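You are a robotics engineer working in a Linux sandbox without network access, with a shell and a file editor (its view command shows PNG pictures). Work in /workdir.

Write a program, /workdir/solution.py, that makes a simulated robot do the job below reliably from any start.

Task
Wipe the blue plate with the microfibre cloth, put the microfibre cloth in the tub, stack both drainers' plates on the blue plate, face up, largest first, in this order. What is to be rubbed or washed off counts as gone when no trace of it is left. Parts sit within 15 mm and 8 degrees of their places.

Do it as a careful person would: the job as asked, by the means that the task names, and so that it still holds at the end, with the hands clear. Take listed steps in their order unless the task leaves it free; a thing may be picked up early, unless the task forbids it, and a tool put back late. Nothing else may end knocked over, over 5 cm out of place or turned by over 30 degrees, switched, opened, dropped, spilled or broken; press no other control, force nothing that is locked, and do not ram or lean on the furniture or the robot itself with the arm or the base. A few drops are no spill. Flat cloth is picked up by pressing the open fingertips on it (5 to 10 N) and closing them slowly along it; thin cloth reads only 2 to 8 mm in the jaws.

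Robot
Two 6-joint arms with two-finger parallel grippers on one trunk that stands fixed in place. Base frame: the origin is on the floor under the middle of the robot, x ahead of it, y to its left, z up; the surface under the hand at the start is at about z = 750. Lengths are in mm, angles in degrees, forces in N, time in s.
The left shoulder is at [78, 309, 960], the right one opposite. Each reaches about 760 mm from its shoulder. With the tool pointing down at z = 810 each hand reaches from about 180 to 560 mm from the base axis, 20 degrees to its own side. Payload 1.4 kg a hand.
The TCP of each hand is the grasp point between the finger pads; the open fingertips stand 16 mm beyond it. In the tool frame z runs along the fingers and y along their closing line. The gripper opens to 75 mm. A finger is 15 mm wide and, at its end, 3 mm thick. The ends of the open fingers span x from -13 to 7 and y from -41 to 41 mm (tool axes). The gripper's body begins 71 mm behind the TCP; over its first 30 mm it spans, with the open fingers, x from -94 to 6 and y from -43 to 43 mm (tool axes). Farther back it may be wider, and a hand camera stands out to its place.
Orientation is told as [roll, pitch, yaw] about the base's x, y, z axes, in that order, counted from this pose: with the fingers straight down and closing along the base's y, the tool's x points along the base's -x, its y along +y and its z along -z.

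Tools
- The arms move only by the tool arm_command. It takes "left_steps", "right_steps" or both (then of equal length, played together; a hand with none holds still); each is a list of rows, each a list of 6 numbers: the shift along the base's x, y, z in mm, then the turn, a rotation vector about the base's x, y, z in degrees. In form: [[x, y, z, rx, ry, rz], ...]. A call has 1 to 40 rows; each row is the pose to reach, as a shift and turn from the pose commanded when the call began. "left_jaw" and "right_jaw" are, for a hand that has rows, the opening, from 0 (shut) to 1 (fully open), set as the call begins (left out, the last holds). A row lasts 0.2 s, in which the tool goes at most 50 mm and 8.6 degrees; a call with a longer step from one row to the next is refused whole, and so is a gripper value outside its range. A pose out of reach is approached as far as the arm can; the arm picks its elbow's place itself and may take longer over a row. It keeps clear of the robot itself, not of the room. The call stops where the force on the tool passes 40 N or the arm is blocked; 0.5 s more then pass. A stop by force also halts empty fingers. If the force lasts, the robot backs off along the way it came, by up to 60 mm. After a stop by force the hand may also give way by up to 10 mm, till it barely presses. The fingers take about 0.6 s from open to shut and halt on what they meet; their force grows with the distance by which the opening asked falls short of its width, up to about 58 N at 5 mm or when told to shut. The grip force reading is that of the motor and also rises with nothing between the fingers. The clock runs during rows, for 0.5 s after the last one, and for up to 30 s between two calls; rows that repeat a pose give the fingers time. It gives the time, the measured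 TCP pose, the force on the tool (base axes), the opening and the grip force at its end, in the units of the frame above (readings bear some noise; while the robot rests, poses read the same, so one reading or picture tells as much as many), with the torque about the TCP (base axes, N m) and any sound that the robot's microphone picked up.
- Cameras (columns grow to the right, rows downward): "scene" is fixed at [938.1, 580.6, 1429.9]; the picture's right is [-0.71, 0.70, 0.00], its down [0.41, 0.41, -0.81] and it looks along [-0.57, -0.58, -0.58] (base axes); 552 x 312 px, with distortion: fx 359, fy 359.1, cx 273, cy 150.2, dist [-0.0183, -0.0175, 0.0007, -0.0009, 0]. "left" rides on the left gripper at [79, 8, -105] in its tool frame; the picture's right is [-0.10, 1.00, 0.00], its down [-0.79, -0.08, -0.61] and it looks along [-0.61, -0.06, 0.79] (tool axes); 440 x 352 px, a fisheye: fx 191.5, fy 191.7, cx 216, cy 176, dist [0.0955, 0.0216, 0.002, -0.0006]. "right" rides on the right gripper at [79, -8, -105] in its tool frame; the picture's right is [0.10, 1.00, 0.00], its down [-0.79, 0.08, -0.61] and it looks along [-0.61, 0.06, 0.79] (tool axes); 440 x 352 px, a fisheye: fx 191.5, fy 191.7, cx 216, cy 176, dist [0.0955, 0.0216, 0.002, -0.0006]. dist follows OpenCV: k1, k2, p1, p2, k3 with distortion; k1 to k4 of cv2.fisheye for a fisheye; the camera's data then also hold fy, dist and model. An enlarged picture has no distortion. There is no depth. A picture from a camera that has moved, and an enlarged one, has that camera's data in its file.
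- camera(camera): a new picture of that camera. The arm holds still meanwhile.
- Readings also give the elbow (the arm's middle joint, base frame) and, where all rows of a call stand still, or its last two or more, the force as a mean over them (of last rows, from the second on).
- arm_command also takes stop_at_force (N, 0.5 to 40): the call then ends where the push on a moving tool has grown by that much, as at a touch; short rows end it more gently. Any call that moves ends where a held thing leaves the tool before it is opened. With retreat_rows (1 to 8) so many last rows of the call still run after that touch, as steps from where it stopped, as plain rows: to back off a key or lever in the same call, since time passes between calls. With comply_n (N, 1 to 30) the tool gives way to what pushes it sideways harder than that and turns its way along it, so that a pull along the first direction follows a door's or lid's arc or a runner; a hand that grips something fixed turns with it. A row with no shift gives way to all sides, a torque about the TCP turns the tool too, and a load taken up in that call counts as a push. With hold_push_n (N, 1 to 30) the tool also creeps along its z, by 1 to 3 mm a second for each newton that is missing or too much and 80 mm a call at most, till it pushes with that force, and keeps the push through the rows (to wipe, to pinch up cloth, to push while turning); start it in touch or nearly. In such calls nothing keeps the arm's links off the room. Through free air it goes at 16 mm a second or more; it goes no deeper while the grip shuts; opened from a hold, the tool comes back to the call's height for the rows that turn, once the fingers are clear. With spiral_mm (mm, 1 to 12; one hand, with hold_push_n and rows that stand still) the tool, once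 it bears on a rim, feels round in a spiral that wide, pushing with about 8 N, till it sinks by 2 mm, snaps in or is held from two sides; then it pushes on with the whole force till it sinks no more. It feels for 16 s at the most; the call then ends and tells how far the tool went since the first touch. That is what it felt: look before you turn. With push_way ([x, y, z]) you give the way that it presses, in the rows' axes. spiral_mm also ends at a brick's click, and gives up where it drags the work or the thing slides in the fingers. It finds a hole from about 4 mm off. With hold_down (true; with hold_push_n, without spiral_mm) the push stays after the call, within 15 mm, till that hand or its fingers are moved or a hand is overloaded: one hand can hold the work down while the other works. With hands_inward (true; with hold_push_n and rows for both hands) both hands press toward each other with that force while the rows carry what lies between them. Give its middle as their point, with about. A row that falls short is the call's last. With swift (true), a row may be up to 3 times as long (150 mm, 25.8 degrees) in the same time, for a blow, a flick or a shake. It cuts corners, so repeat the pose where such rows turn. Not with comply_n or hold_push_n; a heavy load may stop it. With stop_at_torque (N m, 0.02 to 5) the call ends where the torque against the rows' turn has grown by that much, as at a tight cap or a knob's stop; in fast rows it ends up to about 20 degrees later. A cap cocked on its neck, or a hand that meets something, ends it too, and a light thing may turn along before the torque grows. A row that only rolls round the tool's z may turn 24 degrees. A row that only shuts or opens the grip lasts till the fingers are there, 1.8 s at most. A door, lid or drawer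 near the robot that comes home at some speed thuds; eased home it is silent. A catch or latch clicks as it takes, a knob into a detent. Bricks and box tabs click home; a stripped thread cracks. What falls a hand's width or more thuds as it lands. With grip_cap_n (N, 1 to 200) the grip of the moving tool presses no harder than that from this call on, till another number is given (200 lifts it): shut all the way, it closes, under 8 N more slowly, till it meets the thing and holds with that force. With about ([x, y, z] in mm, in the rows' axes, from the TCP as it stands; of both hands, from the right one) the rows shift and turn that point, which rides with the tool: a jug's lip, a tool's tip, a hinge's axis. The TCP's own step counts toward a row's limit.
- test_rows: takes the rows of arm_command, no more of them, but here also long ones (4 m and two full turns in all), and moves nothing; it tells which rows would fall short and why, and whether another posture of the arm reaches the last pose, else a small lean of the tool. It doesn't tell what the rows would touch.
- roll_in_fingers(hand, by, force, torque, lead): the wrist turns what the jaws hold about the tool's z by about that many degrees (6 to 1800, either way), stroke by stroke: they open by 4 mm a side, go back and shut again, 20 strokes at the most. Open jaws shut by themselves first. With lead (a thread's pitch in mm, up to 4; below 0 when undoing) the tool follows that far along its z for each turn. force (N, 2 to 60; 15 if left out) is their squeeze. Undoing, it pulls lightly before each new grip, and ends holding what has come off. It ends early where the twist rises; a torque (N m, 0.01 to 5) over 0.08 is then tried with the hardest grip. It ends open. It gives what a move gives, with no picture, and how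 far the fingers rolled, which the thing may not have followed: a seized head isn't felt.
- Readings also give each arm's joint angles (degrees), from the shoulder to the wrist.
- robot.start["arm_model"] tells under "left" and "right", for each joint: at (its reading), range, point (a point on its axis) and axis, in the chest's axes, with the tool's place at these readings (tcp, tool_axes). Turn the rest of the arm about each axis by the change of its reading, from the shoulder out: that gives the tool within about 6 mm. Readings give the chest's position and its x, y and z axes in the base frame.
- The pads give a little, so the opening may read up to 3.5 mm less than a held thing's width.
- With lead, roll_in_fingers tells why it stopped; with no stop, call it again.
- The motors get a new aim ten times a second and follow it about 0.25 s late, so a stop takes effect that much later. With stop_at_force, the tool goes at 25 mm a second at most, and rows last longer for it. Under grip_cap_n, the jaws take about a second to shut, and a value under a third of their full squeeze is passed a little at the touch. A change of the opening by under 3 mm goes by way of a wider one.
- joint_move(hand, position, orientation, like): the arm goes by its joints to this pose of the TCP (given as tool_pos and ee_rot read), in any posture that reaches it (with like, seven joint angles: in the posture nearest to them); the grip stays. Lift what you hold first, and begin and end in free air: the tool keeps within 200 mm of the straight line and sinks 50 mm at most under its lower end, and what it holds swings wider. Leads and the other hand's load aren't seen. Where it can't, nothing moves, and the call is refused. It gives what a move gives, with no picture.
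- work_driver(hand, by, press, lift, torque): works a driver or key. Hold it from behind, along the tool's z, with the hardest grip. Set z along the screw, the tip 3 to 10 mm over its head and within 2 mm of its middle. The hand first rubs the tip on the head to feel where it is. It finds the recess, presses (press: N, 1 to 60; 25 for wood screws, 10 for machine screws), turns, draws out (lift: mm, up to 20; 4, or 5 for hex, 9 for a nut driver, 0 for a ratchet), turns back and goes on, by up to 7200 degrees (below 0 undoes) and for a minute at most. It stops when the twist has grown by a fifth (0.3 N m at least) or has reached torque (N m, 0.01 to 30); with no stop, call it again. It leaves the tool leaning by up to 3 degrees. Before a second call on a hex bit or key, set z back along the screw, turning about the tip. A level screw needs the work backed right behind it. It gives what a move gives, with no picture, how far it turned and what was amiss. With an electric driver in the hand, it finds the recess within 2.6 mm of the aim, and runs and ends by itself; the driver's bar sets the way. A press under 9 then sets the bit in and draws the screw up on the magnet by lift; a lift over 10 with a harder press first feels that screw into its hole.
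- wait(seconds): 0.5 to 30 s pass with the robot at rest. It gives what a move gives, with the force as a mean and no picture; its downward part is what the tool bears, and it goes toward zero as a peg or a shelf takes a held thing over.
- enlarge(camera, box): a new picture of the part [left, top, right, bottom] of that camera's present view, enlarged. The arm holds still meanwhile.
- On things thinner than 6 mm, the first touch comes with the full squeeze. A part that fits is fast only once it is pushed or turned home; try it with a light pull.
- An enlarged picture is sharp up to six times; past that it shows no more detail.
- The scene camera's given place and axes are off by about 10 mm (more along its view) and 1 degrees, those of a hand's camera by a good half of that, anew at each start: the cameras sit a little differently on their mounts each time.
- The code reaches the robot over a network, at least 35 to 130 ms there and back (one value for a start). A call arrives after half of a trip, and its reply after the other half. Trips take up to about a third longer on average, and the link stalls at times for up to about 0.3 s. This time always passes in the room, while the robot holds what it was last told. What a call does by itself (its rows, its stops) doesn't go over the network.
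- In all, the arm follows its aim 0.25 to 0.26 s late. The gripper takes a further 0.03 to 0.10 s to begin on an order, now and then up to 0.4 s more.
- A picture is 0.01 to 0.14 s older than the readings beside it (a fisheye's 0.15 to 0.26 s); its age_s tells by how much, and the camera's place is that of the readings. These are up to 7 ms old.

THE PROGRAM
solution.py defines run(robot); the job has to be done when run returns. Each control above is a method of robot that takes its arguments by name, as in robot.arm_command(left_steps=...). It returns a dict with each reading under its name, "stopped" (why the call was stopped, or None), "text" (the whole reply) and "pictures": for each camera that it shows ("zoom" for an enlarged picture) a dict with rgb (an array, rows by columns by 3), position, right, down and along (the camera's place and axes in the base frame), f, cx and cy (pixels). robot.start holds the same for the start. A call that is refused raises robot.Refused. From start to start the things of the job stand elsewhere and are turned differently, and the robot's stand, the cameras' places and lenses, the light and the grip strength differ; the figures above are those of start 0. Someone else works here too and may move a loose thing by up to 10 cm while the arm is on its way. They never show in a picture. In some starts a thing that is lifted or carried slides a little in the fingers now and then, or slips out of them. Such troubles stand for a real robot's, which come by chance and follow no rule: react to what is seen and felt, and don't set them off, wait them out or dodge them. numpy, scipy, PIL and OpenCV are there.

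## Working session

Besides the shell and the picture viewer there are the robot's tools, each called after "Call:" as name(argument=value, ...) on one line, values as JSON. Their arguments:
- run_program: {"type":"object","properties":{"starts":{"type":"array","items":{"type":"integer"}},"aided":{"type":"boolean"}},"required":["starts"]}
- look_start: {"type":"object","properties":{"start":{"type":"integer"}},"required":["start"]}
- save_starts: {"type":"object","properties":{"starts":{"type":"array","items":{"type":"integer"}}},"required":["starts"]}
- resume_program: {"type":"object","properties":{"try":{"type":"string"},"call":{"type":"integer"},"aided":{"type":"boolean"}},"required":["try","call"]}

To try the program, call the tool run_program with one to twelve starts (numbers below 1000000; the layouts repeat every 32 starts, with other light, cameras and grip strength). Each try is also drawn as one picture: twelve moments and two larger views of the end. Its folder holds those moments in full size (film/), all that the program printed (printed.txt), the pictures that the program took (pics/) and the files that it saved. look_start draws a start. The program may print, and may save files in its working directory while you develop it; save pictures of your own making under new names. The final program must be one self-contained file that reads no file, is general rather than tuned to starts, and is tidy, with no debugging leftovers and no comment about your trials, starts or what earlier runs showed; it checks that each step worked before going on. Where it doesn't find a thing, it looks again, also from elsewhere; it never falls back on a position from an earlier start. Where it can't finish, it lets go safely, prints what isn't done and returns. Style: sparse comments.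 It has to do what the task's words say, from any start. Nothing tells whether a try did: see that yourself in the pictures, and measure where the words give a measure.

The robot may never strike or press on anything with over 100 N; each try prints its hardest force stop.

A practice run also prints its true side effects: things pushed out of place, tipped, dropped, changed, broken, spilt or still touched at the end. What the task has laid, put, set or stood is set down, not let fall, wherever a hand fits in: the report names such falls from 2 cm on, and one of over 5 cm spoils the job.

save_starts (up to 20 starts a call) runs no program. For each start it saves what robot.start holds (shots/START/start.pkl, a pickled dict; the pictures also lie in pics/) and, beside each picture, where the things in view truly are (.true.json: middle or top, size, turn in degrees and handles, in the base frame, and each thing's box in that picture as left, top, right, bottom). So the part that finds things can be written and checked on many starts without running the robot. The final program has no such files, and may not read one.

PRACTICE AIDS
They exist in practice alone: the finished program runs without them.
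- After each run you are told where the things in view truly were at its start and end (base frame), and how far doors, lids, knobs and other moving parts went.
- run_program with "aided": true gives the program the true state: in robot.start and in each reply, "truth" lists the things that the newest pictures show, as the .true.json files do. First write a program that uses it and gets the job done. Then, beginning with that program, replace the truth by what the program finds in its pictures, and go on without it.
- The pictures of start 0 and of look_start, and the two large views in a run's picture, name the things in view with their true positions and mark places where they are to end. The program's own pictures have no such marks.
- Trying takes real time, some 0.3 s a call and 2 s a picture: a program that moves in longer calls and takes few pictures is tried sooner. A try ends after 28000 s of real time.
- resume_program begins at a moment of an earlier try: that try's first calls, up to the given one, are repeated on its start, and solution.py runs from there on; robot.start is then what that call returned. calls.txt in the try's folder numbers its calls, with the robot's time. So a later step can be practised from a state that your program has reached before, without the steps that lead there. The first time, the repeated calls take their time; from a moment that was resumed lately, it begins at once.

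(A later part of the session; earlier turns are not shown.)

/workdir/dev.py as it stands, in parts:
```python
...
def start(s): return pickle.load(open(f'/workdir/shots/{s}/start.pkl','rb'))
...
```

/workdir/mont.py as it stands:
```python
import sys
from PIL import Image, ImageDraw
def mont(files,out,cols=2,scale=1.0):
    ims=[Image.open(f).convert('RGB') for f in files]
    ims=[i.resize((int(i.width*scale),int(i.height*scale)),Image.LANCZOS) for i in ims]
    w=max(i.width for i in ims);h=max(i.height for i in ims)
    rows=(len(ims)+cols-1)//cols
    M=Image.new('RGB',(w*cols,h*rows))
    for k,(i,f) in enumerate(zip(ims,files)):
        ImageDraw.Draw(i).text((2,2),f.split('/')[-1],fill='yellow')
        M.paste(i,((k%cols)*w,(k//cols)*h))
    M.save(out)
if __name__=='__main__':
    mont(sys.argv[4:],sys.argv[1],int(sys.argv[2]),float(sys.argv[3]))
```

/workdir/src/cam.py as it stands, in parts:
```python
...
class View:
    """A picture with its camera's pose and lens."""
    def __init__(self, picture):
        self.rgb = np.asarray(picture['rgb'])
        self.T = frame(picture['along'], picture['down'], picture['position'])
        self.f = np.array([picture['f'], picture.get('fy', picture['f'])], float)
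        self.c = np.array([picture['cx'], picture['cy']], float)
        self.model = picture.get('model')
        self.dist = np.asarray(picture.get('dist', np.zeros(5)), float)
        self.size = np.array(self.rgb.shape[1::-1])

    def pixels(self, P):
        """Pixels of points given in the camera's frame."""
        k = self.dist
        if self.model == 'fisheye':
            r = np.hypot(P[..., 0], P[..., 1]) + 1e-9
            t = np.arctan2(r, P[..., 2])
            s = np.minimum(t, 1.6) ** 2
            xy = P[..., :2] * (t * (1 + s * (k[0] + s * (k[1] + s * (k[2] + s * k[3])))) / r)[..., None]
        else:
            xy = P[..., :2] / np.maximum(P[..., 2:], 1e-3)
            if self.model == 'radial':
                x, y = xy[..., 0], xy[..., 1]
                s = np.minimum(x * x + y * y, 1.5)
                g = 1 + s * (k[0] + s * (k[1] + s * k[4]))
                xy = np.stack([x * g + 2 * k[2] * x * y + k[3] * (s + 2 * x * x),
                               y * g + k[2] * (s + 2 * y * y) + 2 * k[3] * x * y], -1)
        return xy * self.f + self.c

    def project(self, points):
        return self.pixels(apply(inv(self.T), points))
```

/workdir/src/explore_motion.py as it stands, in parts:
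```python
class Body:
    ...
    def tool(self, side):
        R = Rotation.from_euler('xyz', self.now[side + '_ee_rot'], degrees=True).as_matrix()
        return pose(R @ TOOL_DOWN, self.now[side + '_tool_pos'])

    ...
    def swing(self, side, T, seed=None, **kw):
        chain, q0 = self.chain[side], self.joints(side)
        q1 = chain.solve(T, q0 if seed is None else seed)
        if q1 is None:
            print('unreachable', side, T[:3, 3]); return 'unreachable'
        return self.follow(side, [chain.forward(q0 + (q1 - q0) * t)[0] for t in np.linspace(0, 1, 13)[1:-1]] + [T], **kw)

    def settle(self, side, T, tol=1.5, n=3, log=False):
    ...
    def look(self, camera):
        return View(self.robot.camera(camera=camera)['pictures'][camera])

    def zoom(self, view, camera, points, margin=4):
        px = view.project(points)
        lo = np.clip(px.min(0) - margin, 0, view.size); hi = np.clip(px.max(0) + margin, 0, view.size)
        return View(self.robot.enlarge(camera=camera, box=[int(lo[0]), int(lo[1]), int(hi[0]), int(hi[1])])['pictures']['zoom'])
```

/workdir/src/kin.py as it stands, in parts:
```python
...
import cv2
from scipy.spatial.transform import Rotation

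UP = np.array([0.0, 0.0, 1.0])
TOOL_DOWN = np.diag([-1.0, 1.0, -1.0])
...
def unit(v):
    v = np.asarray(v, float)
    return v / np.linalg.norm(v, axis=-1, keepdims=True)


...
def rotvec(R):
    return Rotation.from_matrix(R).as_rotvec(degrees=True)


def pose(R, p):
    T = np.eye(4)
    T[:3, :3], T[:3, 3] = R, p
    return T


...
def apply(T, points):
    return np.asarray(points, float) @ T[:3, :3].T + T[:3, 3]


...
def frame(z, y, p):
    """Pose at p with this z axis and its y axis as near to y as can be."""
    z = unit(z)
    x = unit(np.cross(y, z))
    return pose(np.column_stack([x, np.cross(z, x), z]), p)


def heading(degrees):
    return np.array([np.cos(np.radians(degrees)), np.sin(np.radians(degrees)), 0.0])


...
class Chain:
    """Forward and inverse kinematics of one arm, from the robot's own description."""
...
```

View /workdir/pics/a.png

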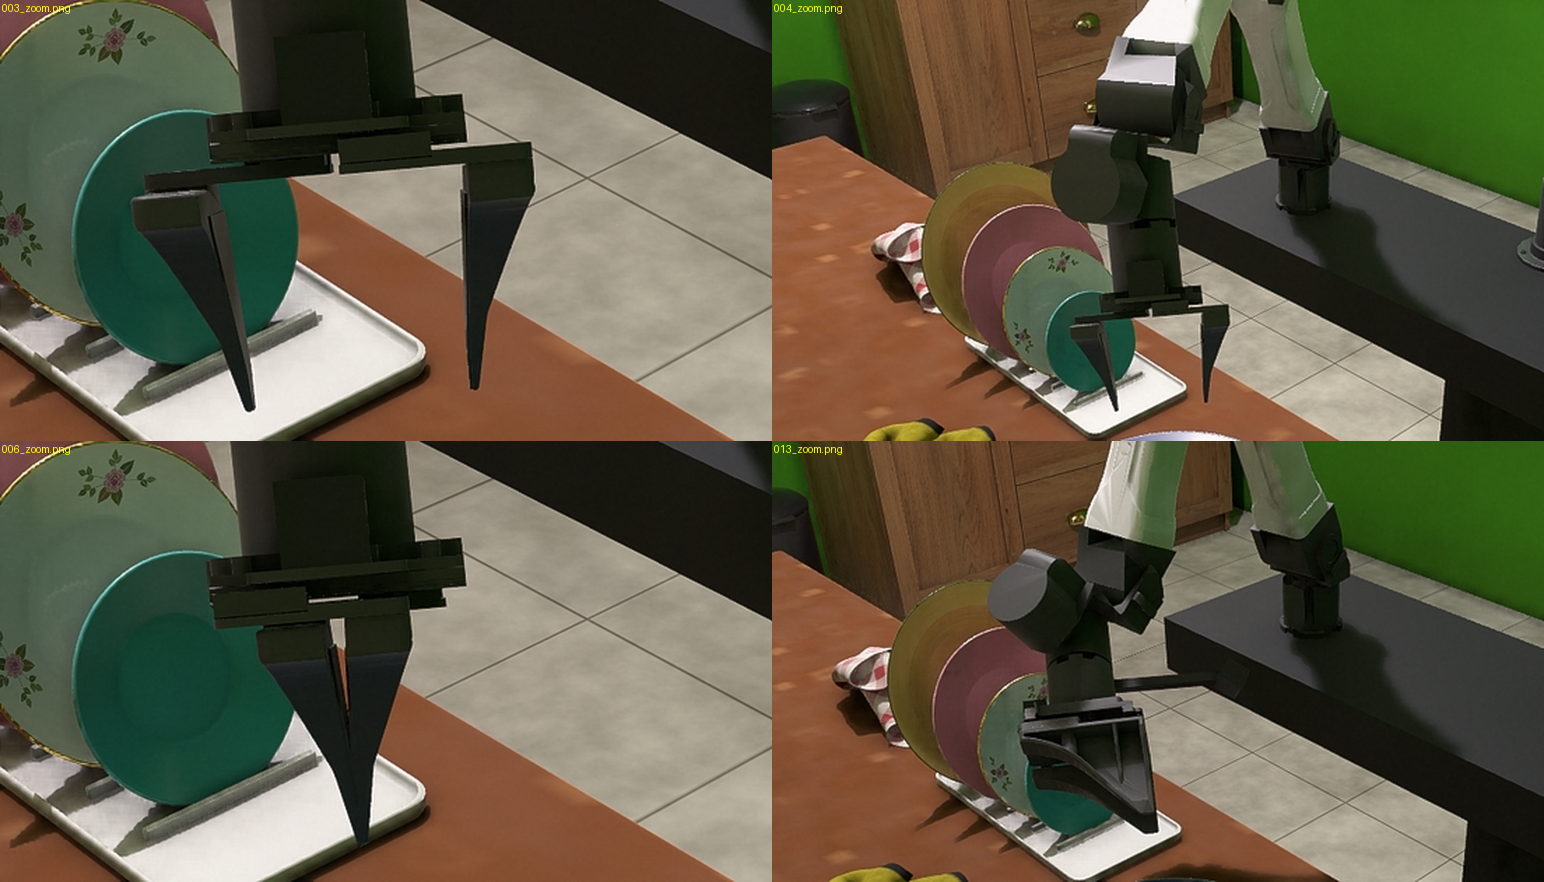

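View /workdir/pics/b.png

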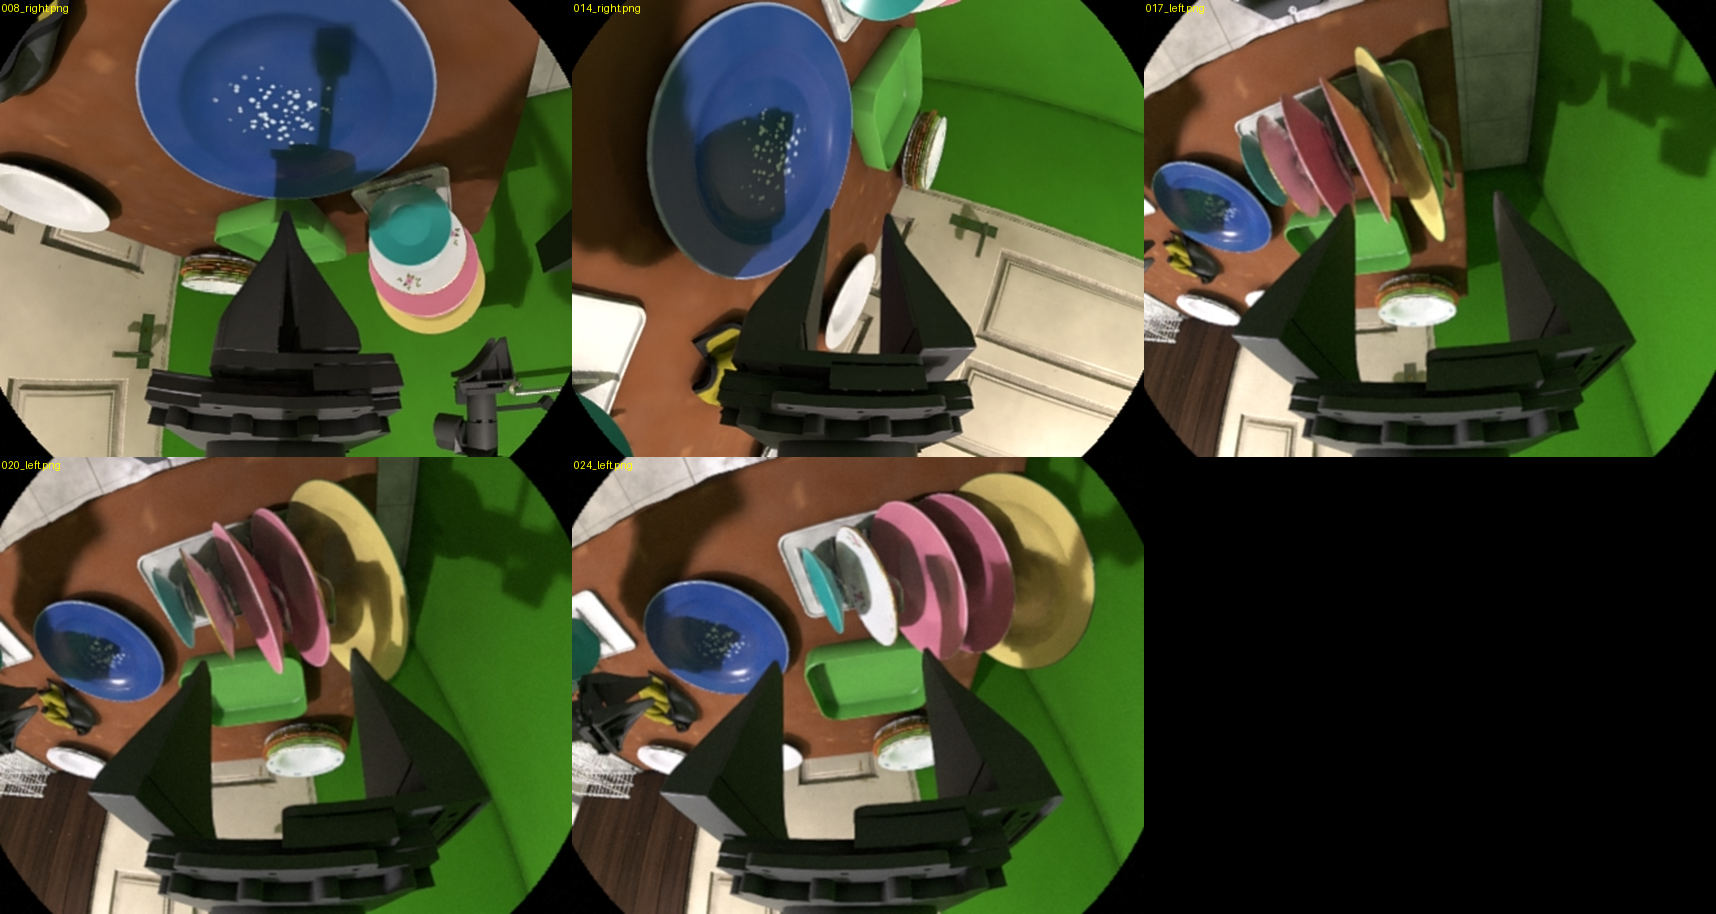

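```bash
cd /workdir; cat > src/e2.py <<'E'

import pickle
def run(robot):
    np.set_printoptions(precision=1,suppress=True,linewidth=150)
    B=Body(robot); log=[]
    tr=robot.start['truth']
    a=heading(-86); n=a*np.sin(np.radians(70))+UP*np.cos(np.radians(70)); u=unit(np.cross(np.cross(n,UP),n)); w=np.cross(u,n)
    if w[0]<0: w=-w
    box=np.array([[x,y,z] for x in(-1,1) for y in(-1,1) for z in(-1,1)])
    for name,c,r in (('en',(405,363,848),105),('sn',(411,267,833),88),('ca',(414,216,819),72),('sa',(418,166,803),55)):
        c=np.array(c,float)
        z=unit(-u+0.25*w)
        T=frame(z,-n,c+u*(150)+w*10+n*(r*0.08+8))
        B.swing('left',T); B.settle('left',T)
        v=B.look('left'); log.append((name,v,B.tool('left')))
        t=np.linspace(0,6.28,30)[:,None]
        v=B.zoom(v,'left',c+r*(np.cos(t)*u+np.sin(t)*w),margin=14); log.append((name,v,B.tool('left')))
    T=frame([0.3,0,-0.95],[0,1,0],[530,-40,900]); B.swing('right',T); B.settle('right',T)
    v=B.look('right'); log.append(('blue',v,B.tool('right')))
    pickle.dump([(n,v.__dict__,T) for n,v,T in log],open('log.pkl','wb'))
E
cat src/kin.py src/cam.py src/explore_motion.py src/e2.py > solution.py
```

```text
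(no output)
```

Call:
run_program(starts=[0], aided=true)

```text
start 0: the program ran to its end; ended at 17 s after 25 calls; force stops 0; side effects: none; picture: runs/006_start0/film.png
truly, at the start (base frame, mm): microfibre cloth middle [627.0, -271.0, 767.0], its own corners [[518.0, -238.0, 756.0], [626.0, -274.0, 753.0], [676.0, -313.0, 753.0], [629.0, -275.0, 791.0]], 31% lying open; blue plate middle [490.0, -40.0, 765.0], turned -90.0 degrees; cloth tub top [635.0, 200.0, 754.0], turned -90.0 degrees; enamel plate middle [405.0, 363.0, 848.0], turned -61.0 degrees; enamel plate middle [389.0, -452.0, 848.0], turned 114.0 degrees; snack plate middle [408.0, 311.0, 833.0], turned -61.0 degrees; snack plate middle [411.0, 267.0, 833.0], turned -61.0 degrees; snack plate middle [390.0, -400.0, 833.0], turned 114.0 degrees; cake plate middle [414.0, 216.0, 819.0], turned -61.0 degrees; cake plate middle [391.0, -349.0, 819.0], turned 114.0 degrees; sambal dish middle [418.0, 166.0, 803.0], turned -61.0 degrees; sambal dish middle [392.0, -299.0, 803.0], turned 114.0 degrees; plate drainer middle [391.0, -349.0, 828.0], turned 89.0 degrees; plate drainer middle [411.0, 259.0, 828.0], turned -86.0 degrees
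truly, at the end (base frame, mm): microfibre cloth middle [627.0, -271.0, 767.0], its own corners [[518.0, -238.0, 756.0], [626.0, -274.0, 753.0], [676.0, -313.0, 753.0], [629.0, -275.0, 791.0]], 31% lying open; blue plate middle [490.0, -40.0, 765.0], turned -90.0 degrees; cloth tub top [635.0, 200.0, 754.0], turned -90.0 degrees; enamel plate middle [419.0, 364.0, 848.0], turned -110.0 degrees; enamel plate middle [389.0, -452.0, 848.0], turned 114.0 degrees; snack plate middle [406.0, 311.0, 833.0], turned -60.0 degrees; snack plate middle [383.0, 266.0, 834.0], turned -35.0 degrees; snack plate middle [390.0, -400.0, 833.0], turned 114.0 degrees; cake plate middle [414.0, 216.0, 819.0], turned -61.0 degrees; cake plate middle [391.0, -349.0, 819.0], turned 114.0 degrees; sambal dish middle [418.0, 166.0, 803.0], turned -62.0 degrees; sambal dish middle [392.0, -299.0, 803.0], turned 114.0 degrees; plate drainer middle [411.0, 259.0, 828.0], turned -86.0 degrees; tub middle [635.0, 200.0, 772.0], turned -90.0 degrees; plate drainer middle [391.0, -349.0, 828.0], turned 89.0 degrees; large soup plate middle [890.0, -140.0, 769.0], turned 160.0 degrees
unreachable right [530. -40. 900.]
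```

```bash
cd /workdir; R=$(ls -d runs/* | tail -1); python3 mont.py pics/a.png 2 1.7 $R/pics/*_zoom.png
```

```text
(no output)
```

View /workdir/pics/a.png

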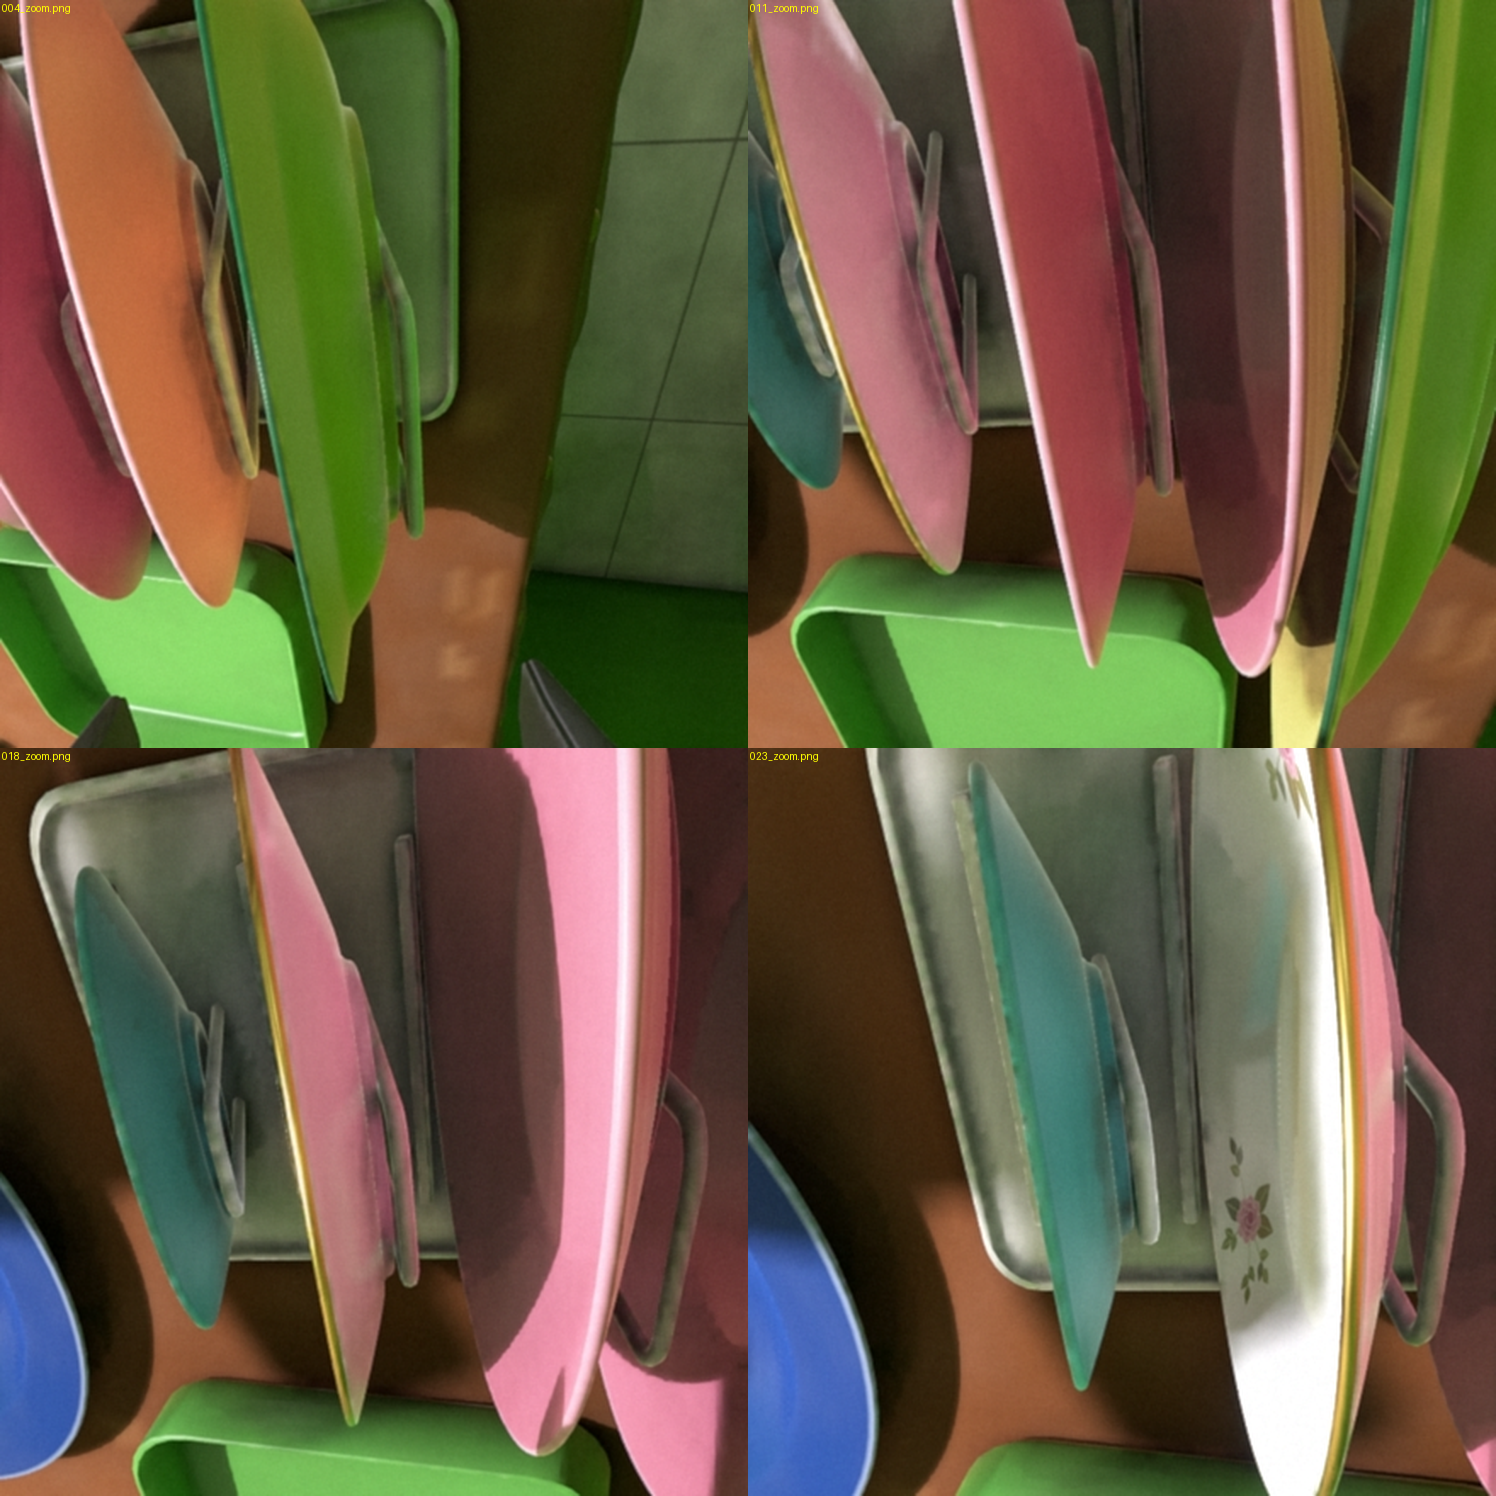

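```bash
cd /workdir; cat > src/fit.py <<'E'


# ---------------------------------------------------------------- fitting rims to a picture

class Edges:
    """The thin colour edges of a picture, with their directions."""
    BINS = 12

    def __init__(self, rgb):
        root = np.sqrt(cv2.GaussianBlur(rgb.astype(np.float32), (0, 0), 0.9) + 12)
        grey = root.mean(2, keepdims=True)
        tones = np.concatenate([grey, 1.6 * (root - grey)], 2)
        gx, gy = (cv2.Sobel(tones, cv2.CV_32F, *d, ksize=3, scale=0.125) for d in ((1, 0), (0, 1)))
        a, b, c = (gx * gx).sum(2), (gx * gy).sum(2), (gy * gy).sum(2)
        power = np.sqrt(np.hypot(a - c, 2 * b))
        angle = 0.5 * np.arctan2(2 * b, a - c)
        v, u = np.indices(power.shape, dtype=np.float32)
        nx, ny = np.cos(angle), np.sin(angle)
        ahead, behind = (cv2.remap(power, u + s * nx, v + s * ny, cv2.INTER_LINEAR) for s in (1, -1))
        peak = (power >= ahead) & (power > behind) & (power > max(0.13, 2.5 * np.median(power)))
        step = (0.5 * (behind - ahead) / np.minimum(ahead + behind - 2 * power, -1e-6))[peak]
        self.normals = np.column_stack([nx[peak], ny[peak]])
        self.points = np.column_stack([u[peak], v[peak]]) + self.normals * step[:, None]
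        self.tree = cKDTree(self.key(self.points, self.normals))
        self.distance = np.empty((self.BINS,) + power.shape, np.float32)
        for k in range(self.BINS):
            alike = peak & (np.abs(np.cos(angle - k * np.pi / self.BINS)) > np.cos(np.radians(17)))
            self.distance[k] = cv2.distanceTransform((~alike).astype(np.uint8), cv2.DIST_L2, 3)

    @staticmethod
    def key(points, normals):
        x, y = normals.T
        return np.column_stack([points, 4 * (x * x - y * y), 8 * x * y])


def spin(axis, about=(0, 0, 0)):
    """The twist of a turn by the rotation vector `axis` (degrees) about a point."""
    w = np.radians(np.asarray(axis, float))
    return np.r_[w, np.cross(about, w)]


def slide(shift):
    return np.r_[0.0, 0.0, 0.0, shift]


def moved(centres, normals, twists):
    w, v = twists[..., :3], twists[..., 3:]
    u = np.cross(w, centres) + v
    wu, wn = np.cross(w, u), np.cross(w, normals)
    return centres + u + wu / 2 + np.cross(w, wu) / 6, unit(normals + wn + np.cross(w, wn) / 2)


class Rim:
    """A plate's rim: a circle in space, its normal on the plate's face side."""

    def __init__(self, centre, normal, radius):
        self.centre, self.normal, self.radius = np.array(centre, float), unit(normal), radius
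        self.seen = self.found = 0.0

    def at(self, T):
        return Rim(apply(T, self.centre), T[:3, :3] @ self.normal, self.radius)

    def points(self, n=48):
        a = unit(np.cross(self.normal, np.eye(3)[np.argmin(np.abs(self.normal))]))
        t = np.linspace(0, 2 * np.pi, n, endpoint=False)[:, None]
        return self.centre + self.radius * (np.cos(t) * a + np.sin(t) * np.cross(self.normal, a))

    def hides(self, eye, points):
        ray = points - eye
        t = ((self.centre - eye) @ self.normal) / (ray @ self.normal + 1e-9)
        inside = np.linalg.norm(eye + t[:, None] * ray - self.centre, axis=1) < self.radius + 1
        return inside & (t > 0) & (t < 1)


class RimFit:
    """Finds rims in a view. Each freedom is a twist of one standard deviation and the rims it moves."""

    def __init__(self, view, rims, freedoms, screens=()):
        self.view, self.rims, self.screens = view, rims, list(screens)
        self.edges = view.edges()
        self.modes = np.zeros((len(freedoms), len(rims), 6))
        for mode, (twist, which) in zip(self.modes, freedoms):
            mode[slice(None) if which is None else which] = twist
        self.centres = np.array([r.centre for r in rims])
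        self.normals = np.array([r.normal for r in rims])
        self.radii = np.array([r.radius for r in rims])[:, None, None]
        self.across = np.eye(3)[np.argmin(np.abs(self.normals), 1)]

    def placed(self, x):
        return moved(self.centres, self.normals, np.tensordot(x, self.modes, 1))

    def outline(self, x, n):
        """Points of the rims, their pixels and the outline's normals there."""
        centres, normals = self.placed(x)
        a = unit(np.cross(normals, self.across))[..., None, :]
        b = np.cross(normals[..., None, :], a)
        t = np.linspace(0, 2 * np.pi, n, endpoint=False)[:, None]
        points = centres[..., None, :] + self.radii * (np.cos(t) * a + np.sin(t) * b)
        px = self.view.project(points)
        along = np.roll(px, -1, -2) - np.roll(px, 1, -2) + 1e-9
        return points, px, unit(along[..., ::-1] * [1, -1])

    def visible(self, x, n):
        points, px, _ = self.outline(x, n)
        rims = [Rim(c, m, r.radius) for c, m, r in zip(*self.placed(x), self.rims)]
        shown = self.view.shows(px)
        for k in range(len(rims)):
            for other in rims[:k] + rims[k + 1:] + self.screens:
                shown[k] &= ~other.hides(self.view.T[:3, 3], points[k])
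        return shown

    def match(self, x, shown, blur):
        _, px, normals = self.outline(x, shown.shape[1])
        px, normals = px[..., shown, :], normals[..., shown, :]
        u, v = np.moveaxis(np.clip(np.rint(px), 0, self.view.size - 1).astype(int), -1, 0)
        k = np.rint(np.arctan2(normals[..., 1], normals[..., 0]) * Edges.BINS / np.pi).astype(int)
        near = 1 / (1 + (self.edges.distance[k % Edges.BINS, v, u] / blur) ** 2)
        return np.where(self.view.shows(px), near, 0.25).mean(-1)

    def search(self, tries, keep):
        """Several good guesses, by annealed random search."""
        rng = np.random.default_rng(1)
        m = len(self.modes)
        shown = self.visible(np.zeros(m), 36)
        if shown.sum() < 6:
            shown[:] = True
        x = rng.normal(size=(tries, m))
        x[0] = 0
        px = self.outline(np.vstack([np.zeros(m), 0.01 * np.eye(m)]), 36)[1][:, shown]
        J = (px[1:] - px[0]).reshape(m, -1) * 100 / np.sqrt(shown.sum())
        stiffness, ways = np.linalg.eigh(J @ J.T)
        zoom = self.view.zoom
        for blur, count in ((7, tries // 25), (5, 80), (3.5, 50), (2.5, 30), (1.8, keep)):
            score = self.match(x, shown, blur * zoom) - 0.004 * (x * x).sum(1)
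            best, rest = [], x[np.argsort(-score)[:1500]]
            while len(rest) and len(best) < count:
                best.append(rest[0])
                rest = rest[np.linalg.norm((rest - rest[0]) @ J, axis=1) > 0.9 * blur * zoom]
            best = np.array(best)
            spread = ways / np.sqrt(4 + np.abs(stiffness) / (0.55 * blur * zoom) ** 2)
            x = np.repeat(best, max(1500 // len(best), 1), 0)
            x = np.vstack([best, x + rng.normal(size=x.shape) @ spread.T])
        return best

    def refine(self, x, gates=(4, 3, 2, 1.5, 1.2, 1, 1)):
        m, n = len(x), 120
        for gate in gates:
            shown = self.visible(x, n)
            if shown.sum() < 8:
                return x, 0.0
            _, px, normals = self.outline(x + np.vstack([np.zeros(m), 0.01 * np.eye(m)]), n)
            px, normals = px[:, shown], normals[0, shown]
            off, near = self.edges.tree.query(Edges.key(px[0], normals))
            error = ((self.edges.points[near] - px[0]) * normals).sum(1)
            weight = 1 / (1 + (off / (1.5 * gate * self.view.zoom)) ** 4) / (1 + (error / gate) ** 2)
            J = ((px[1:] - px[0]) * normals).sum(2) * 100
            JW = J * weight / (3 * gate * self.view.zoom) ** 2
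            x = x + np.linalg.solve(JW @ J.T + np.eye(m), JW @ error - x)
        hits = np.zeros(shown.shape)
        hits[shown] = 1 / (1 + (off / (2 * self.view.zoom)) ** 4)
        self.seen, self.found = shown.mean(1), hits.sum(1) / (shown.sum(1) + 4)
        return x, hits.sum() / (shown.sum() + 12) - 0.004 * x @ x

    def solve(self, tries=3000, keep=8):
        """The rims as found, each with the share that is in sight and the share of that on an edge."""
        guesses = self.search(tries, keep) if tries else [np.zeros(len(self.modes))]
        self.x = max((self.refine(x) for x in guesses), key=lambda result: result[1])[0]
        self.seen = self.found = np.zeros(len(self.rims))
        self.x, self.score = self.refine(self.x, (1, 1))
        rims = [Rim(c, n, r.radius) for c, n, r in zip(*self.placed(self.x), self.rims)]
        for rim, seen, found in zip(rims, self.seen, self.found):
            rim.seen, rim.found = seen, found
        return rims
E
python3 - <<'E'
import re
s=open('/workdir/src/kin.py').read()
s=s.replace("from scipy.spatial.transform import Rotation","from scipy.spatial import cKDTree\nfrom scipy.spatial.transform import Rotation")
open('/workdir/src/kin.py','w').write(s)
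s=open('/workdir/src/cam.py').read()
s=s.replace("""        self.size = np.array(self.rgb.shape[1::-1])
""","""        self.size = np.array(self.rgb.shape[1::-1])
        self.zoom = 1.0
        self.clear = np.ones(self.rgb.shape[:2], bool)
        self.clear[:3] = self.clear[-3:] = self.clear[:, :3] = self.clear[:, -3:] = False
        if self.model == 'fisheye':
            v, u = np.indices(self.clear.shape)
            self.clear &= np.hypot(u - self.c[0], v - self.c[1]) < 1.15 * self.f[0]
        self._edges = None

    def edges(self):
        if self._edges is None:
            self._edges = Edges(self.rgb)
        return self._edges

    def shows(self, px):
        u, v = np.moveaxis(np.clip(np.rint(px), 0, self.size - 1).astype(int), -1, 0)
        return self.clear[v, u]

    def cover(self, points, margin=5):
        \"\"\"Marks the convex body with these corners as standing in the way.\"\"\"
        t = np.linspace(0, 1, 7)[:, None, None, None]
        px = self.project((points[:, None] * t + points * (1 - t)).reshape(-1, 3))
        hull = cv2.convexHull(np.clip(px, -2000, 2000).astype(np.int32))
        mask = cv2.fillConvexPoly(np.zeros(self.clear.shape, np.uint8), hull, 1)
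        self.clear &= cv2.polylines(mask, [hull], True, 1, 2 * margin) == 0
""")
open('/workdir/src/cam.py','w').write(s)
E
cat > dev.py <<'E'
import pickle,sys,json,glob,time,os
import numpy as np
from PIL import Image, ImageDraw
np.set_printoptions(precision=1,suppress=True,linewidth=170)
PARTS=os.environ.get('PARTS','kin cam fit').split()
for _p in PARTS: exec(compile(open(f'/workdir/src/{_p}.py').read(),_p,'exec'),globals())
def start(s): return pickle.load(open(f'/workdir/shots/{s}/start.pkl','rb'))
def chains(d):
    chest=pose(np.array(d['chest axes']).T,d['chest position'])
    return {s:Chain(d['arm_model'][s],chest) for s in ('left','right')}
def truth(s):
    T={}
    for c in ('scene','left','right'):
        for t in json.load(open(f'/workdir/shots/{s}/pics/000_{c}.true.json'))['things']:
            T[(t['name'],tuple(t.get('centre',t.get('top'))))]=t
    return list(T.values())
def tool_of(d,side):
    return pose(Rotation.from_euler('xyz',d[side+'_ee_rot'],degrees=True).as_matrix()@TOOL_DOWN,d[side+'_tool_pos'])
def true_rims(tr):
    out=[]
    dr=[t for t in tr if t['name']=='plate drainer']
    for t in tr:
        if t['name'] in('blue plate','enamel plate','snack plate','cake plate','sambal dish'):
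            if t['tilt']>40:
                d=min(dr,key=lambda d:abs(d['centre'][1]-t['centre'][1]))
                n=heading(d['yaw'])*np.sin(np.radians(70))+UP*np.cos(np.radians(70))
            else: n=UP
            r=Rim(np.array(t['centre'])+n*(t['size'][2]/2-1.5),n,t['size'][0]/2-0.5); r.name=t['name']; out.append(r)
    return out
def loadpic(path):
    p=json.load(open(path[:-4]+'.json')); p['rgb']=np.array(Image.open(path).convert('RGB')); return p
def draw(view,rims,scale=2,cols=((255,255,0),(0,255,255),(255,0,255),(0,255,0)),img=None,mask=True):
    im=view.rgb.copy()
    if mask: im[~view.clear]=im[~view.clear]//2+np.array([40,0,0],np.uint8)
    im=cv2.resize(im,None,fx=scale,fy=scale,interpolation=cv2.INTER_CUBIC)
    for rs,c in zip(rims,cols):
        for r in rs:
            for u,v in view.project(r.points(60)):
                if abs(u)<5000 and abs(v)<5000: cv2.circle(im,(int((u+.5)*scale),int((v+.5)*scale)),1,c,-1)
    return im
def sheet(ims,out,cols=3,labels=None):
    w=max(i.shape[1] for i in ims);h=max(i.shape[0] for i in ims)
    M=Image.new('RGB',(w*cols,h*((len(ims)+cols-1)//cols)))
    for k,i in enumerate(ims):
        p=Image.fromarray(i)
        if labels: ImageDraw.Draw(p).text((3,3),str(labels[k]),fill='white',stroke_width=1,stroke_fill='black')
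        M.paste(p,((k%cols)*w,(k//cols)*h))
    M.save(out)
def kabsch(A,B):
    a,b=A.mean(0),B.mean(0); R=Rotation.align_vectors(B-b,A-a)[0].as_matrix(); return pose(R,b-R@a)
E
cat > t1.py <<'E'
from dev import *
def finger_hulls(opening):
    out=[]
    for s in (-1,1):
        h=opening/2
        out.append(np.array([[x,s*(h+y),z] for x0,x1,y0,y1,z in ((-13,7,0,3,16),(-94,6,2,29,-62),(-94,6,2,29,-74)) for x in (x0,x1) for y in (y0,y1)],float))
    out.append(np.array([[x,y,z] for x in(-94,6) for y in(-45,45) for z in(-71,-125)],float))
    return out
ims=[];lab=[]
for s in [0,2,3,4,5,6,7,8,9,10,12,13,14,15,16,17]:
    d=start(s); rims=true_rims(truth(s))
    for side in ('right','left'):
        v=View(d['pictures'][side]); T=tool_of(d,side)
        for h in finger_hulls(75): v.cover(apply(T,h))
        fr=[(spin(3*e,v.T[:3,3]),None) for e in np.eye(3)]+[(slide(8*e),None) for e in np.eye(3)]
        t0=time.time(); F=RimFit(v,rims,fr); out=F.solve()
        E=kabsch(np.array([r.centre for r in out]+[r.centre+100*r.normal for r in out]),np.array([r.centre for r in rims]+[r.centre+100*r.normal for r in rims]))
        print(s,side,'%.1fs'%(time.time()-t0),'score %.2f'%F.score,'rot',rotvec(E[:3,:3]),'cam',apply(E,v.T[:3,3])-v.T[:3,3],'tcp',apply(E,T[:3,3])-T[:3,3])
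        if s<4: ims.append(draw(v,[out],1.3)); lab.append((s,side))
sheet(ims,'pics/a.png',3,lab)
E
python3 t1.py
```

```text
0 right 1.0s score 0.87 rot [-3.1  2.2 -0.4] cam [ 5.  -3.5 -4.6] tcp [ 0.9 -9.7 -7.9]
0 left 0.7s score 0.62 rot [ 2.3  0.2 -2.5] cam [ 3.4  3.5 -2.6] tcp [ 2.8  4.1 -3.1]
2 right 0.9s score 0.86 rot [ 1.1 -2.6  0.7] cam [-4.7  8.1  4.3] tcp [-0.1 11.   8.3]
2 left 0.8s score 0.71 rot [-1.3  1.1  2.6] cam [-4.2 -4.1  5.1] tcp [-6.  -3.   3.8]
3 right 0.7s score 0.67 rot [-1.3  0.1  1. ] cam [-2.9 -1.7 -6.2] tcp [-3.1 -2.7 -6.4]
3 left 0.8s score 0.73 rot [-1.1 -2.1 -0.1] cam [-4.5  5.9 -0.2] tcp [-0.7  3.7  2.9]
4 right 0.7s score 0.75 rot [-0.   1.8 -0.9] cam [5.1 6.1 2.2] tcp [ 1.8  5.  -0.3]
4 left 0.7s score 0.72 rot [-2.8  3.1  3. ] cam [ 6.6 -5.3  3.5] tcp [ 1.1 -6.6 -0.4]
5 right 0.9s score 0.86 rot [-1.2  0.4 -1.8] cam [4.7 7.  2.6] tcp [4.1 2.3 1.9]
5 left 0.7s score 0.74 rot [0.5 0.4 0.1] cam [-1.8  3.6 -6.5] tcp [-2.6  4.7 -7.2]
6 right 0.7s score 0.76 rot [ 0.4  1.  -2.8] cam [ 6.1  6.4 -9.6] tcp [  4.5   3.3 -10.9]
6 left 0.8s score 0.69 rot [ 1.9 -0.5  3.2] cam [-3.2  5.5 -0.2] tcp [-2.2 13.5  0.5]
7 right 0.7s score 0.68 rot [ 0.7  0.2 -1.1] cam [-0.3  6.9  1.2] tcp [-0.5  6.7  1.1]
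7 left 0.7s score 0.72 rot [-1.9  0.6  0.5] cam [-2.1 -0.1  1.3] tcp [-3.1 -2.9  0.8]
8 right 1.0s score 0.85 rot [ 0.2  2.  -3.1] cam [ 2.5 -0.2  4.9] tcp [-0.8 -4.2  2.1]
8 left 0.7s score 0.66 rot [-2.7 -1.5  1.4] cam [ 9.6  2.9 -2.6] tcp [12.4  0.1 -0.2]
9 right 0.8s score 0.78 rot [ 0.3 -1.6 -3.5] cam [-0.3  1.5  1.4] tcp [ 2.9 -3.   3.7]
9 left 0.8s score 0.72 rot [ 0.5 -2.  -0.9] cam [-5.4  5.9  0.8] tcp [-1.8  5.5  3.7]
10 right 0.8s score 0.67 rot [-2.5 -0.   0.1] cam [0.3 2.5 2.4] tcp [ 0.4 -1.9  2.3]
10 left 0.7s score 0.74 rot [-2.6  0.7 -4.5] cam [-1.5 10.5  6.6] tcp [-3.6 -0.4  6.1]
12 right 0.9s score 0.84 rot [-2.   1.5 -1.1] cam [-5.5 -2.5 10.5] tcp [-8.1 -7.7  8.3]
12 left 0.7s score 0.77 rot [ 0.4 -0.1 -1.5] cam [-1.5  1.7 -2. ] tcp [-1.5  0.3 -1.9]
13 right 0.8s score 0.87 rot [-1.5  2.   2.2] cam [  8.9 -12.2  -4. ] tcp [  5. -12.  -7.]
13 left 0.8s score 0.72 rot [-0.1 -0.6  0.5] cam [-7.4  6.4  2.7] tcp [-6.3  7.   3.6]
14 right 0.7s score 0.61 rot [-1.6  2.3 -3.7] cam [ 4.2 18.5  3. ] tcp [-0.  10.5 -0.2]
14 left 0.8s score 0.85 rot [-0.5  1.4 -3. ] cam [0.7 3.6 5.4] tcp [-2.4 -1.5  3.6]
15 right 0.9s score 0.75 rot [-1.1 -2.7 -4.2] cam [-5.6  5.8  2.4] tcp [-0.2 -2.1  6.2]
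15 left 0.8s score 0.88 rot [ 0.7  1.7 -0.2] cam [ 7.5 -1.   5.4] tcp [4.3 0.1 3. ]
16 right 0.9s score 0.88 rot [-1.3 -1.9  3.8] cam [-9.8 -0.5  1.3] tcp [-7.   2.7  3.8]
16 left 0.7s score 0.78 rot [ 1.4  2.3 -0.7] cam [ 3.3 -5.9 -3.4] tcp [-1.2 -4.1 -6.6]
17 right 0.7s score 0.69 rot [ 0.2  0.2 -1.8] cam [-0.3 -4.7  1.9] tcp [-0.5 -6.8  1.7]
17 left 0.7s score 0.57 rot [-1.2  2.3  0.5] cam [11.4 -0.7 -8.5] tcp [  7.2  -2.2 -11.6]
```

View /workdir/pics/a.png

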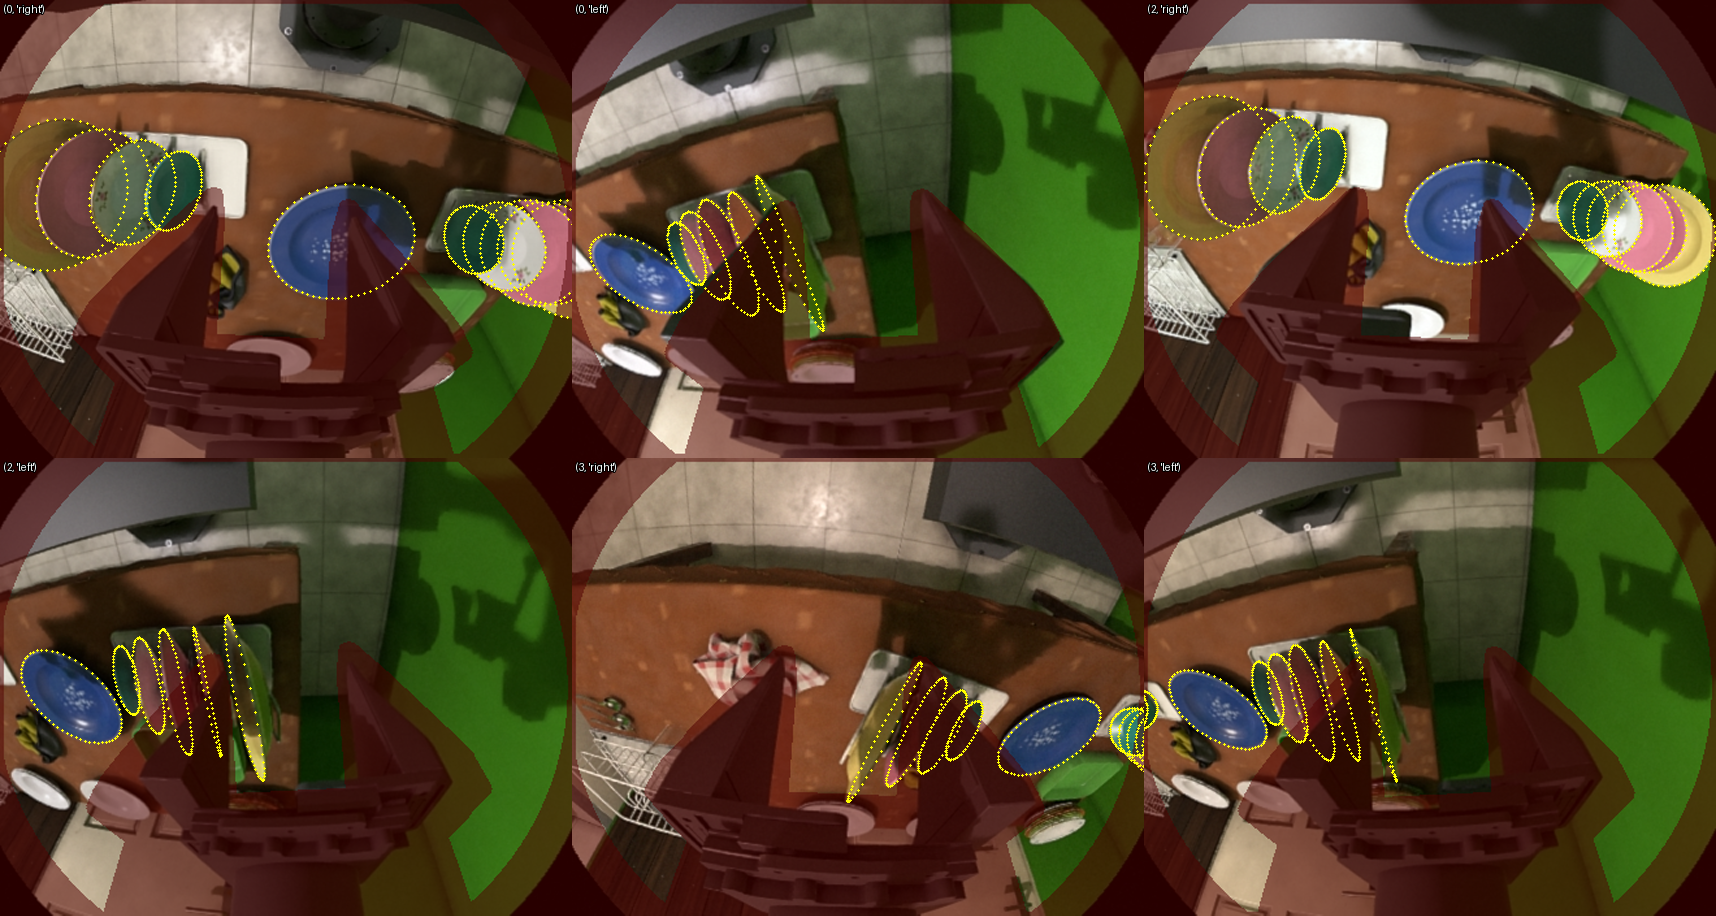

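```bash
cd /workdir; cat > t2.py <<'E'
from dev import *
ims=[];lab=[]
for s in [0,2,3,4,5,6]:
    d=start(s)
    for side in ('right','left'):
        v=View(d['pictures'][side]); T=tool_of(d,side)
        sc=3; x0,y0=(110,125) 
        im=(255*(v.rgb[y0:y0+110,x0:x0+200]/255.)**0.6).astype(np.uint8)
        im=cv2.resize(im,None,fx=sc,fy=sc,interpolation=cv2.INTER_CUBIC)
        for p in ([7,37.5,16],[7,-37.5,16],[7,40.5,16],[7,-40.5,16],[-13,37.5,16],[-13,-37.5,16]):
            u,w=v.project(apply(T,p)); cv2.circle(im,(int((u-x0+.5)*sc),int((w-y0+.5)*sc)),2,(255,255,0) if p[0]>0 else (0,255,255),-1)
        ims.append(im); lab.append((s,side))
sheet(ims,'pics/a.png',3,lab)
E
python3 t2.py
```

```text
(no output)
```

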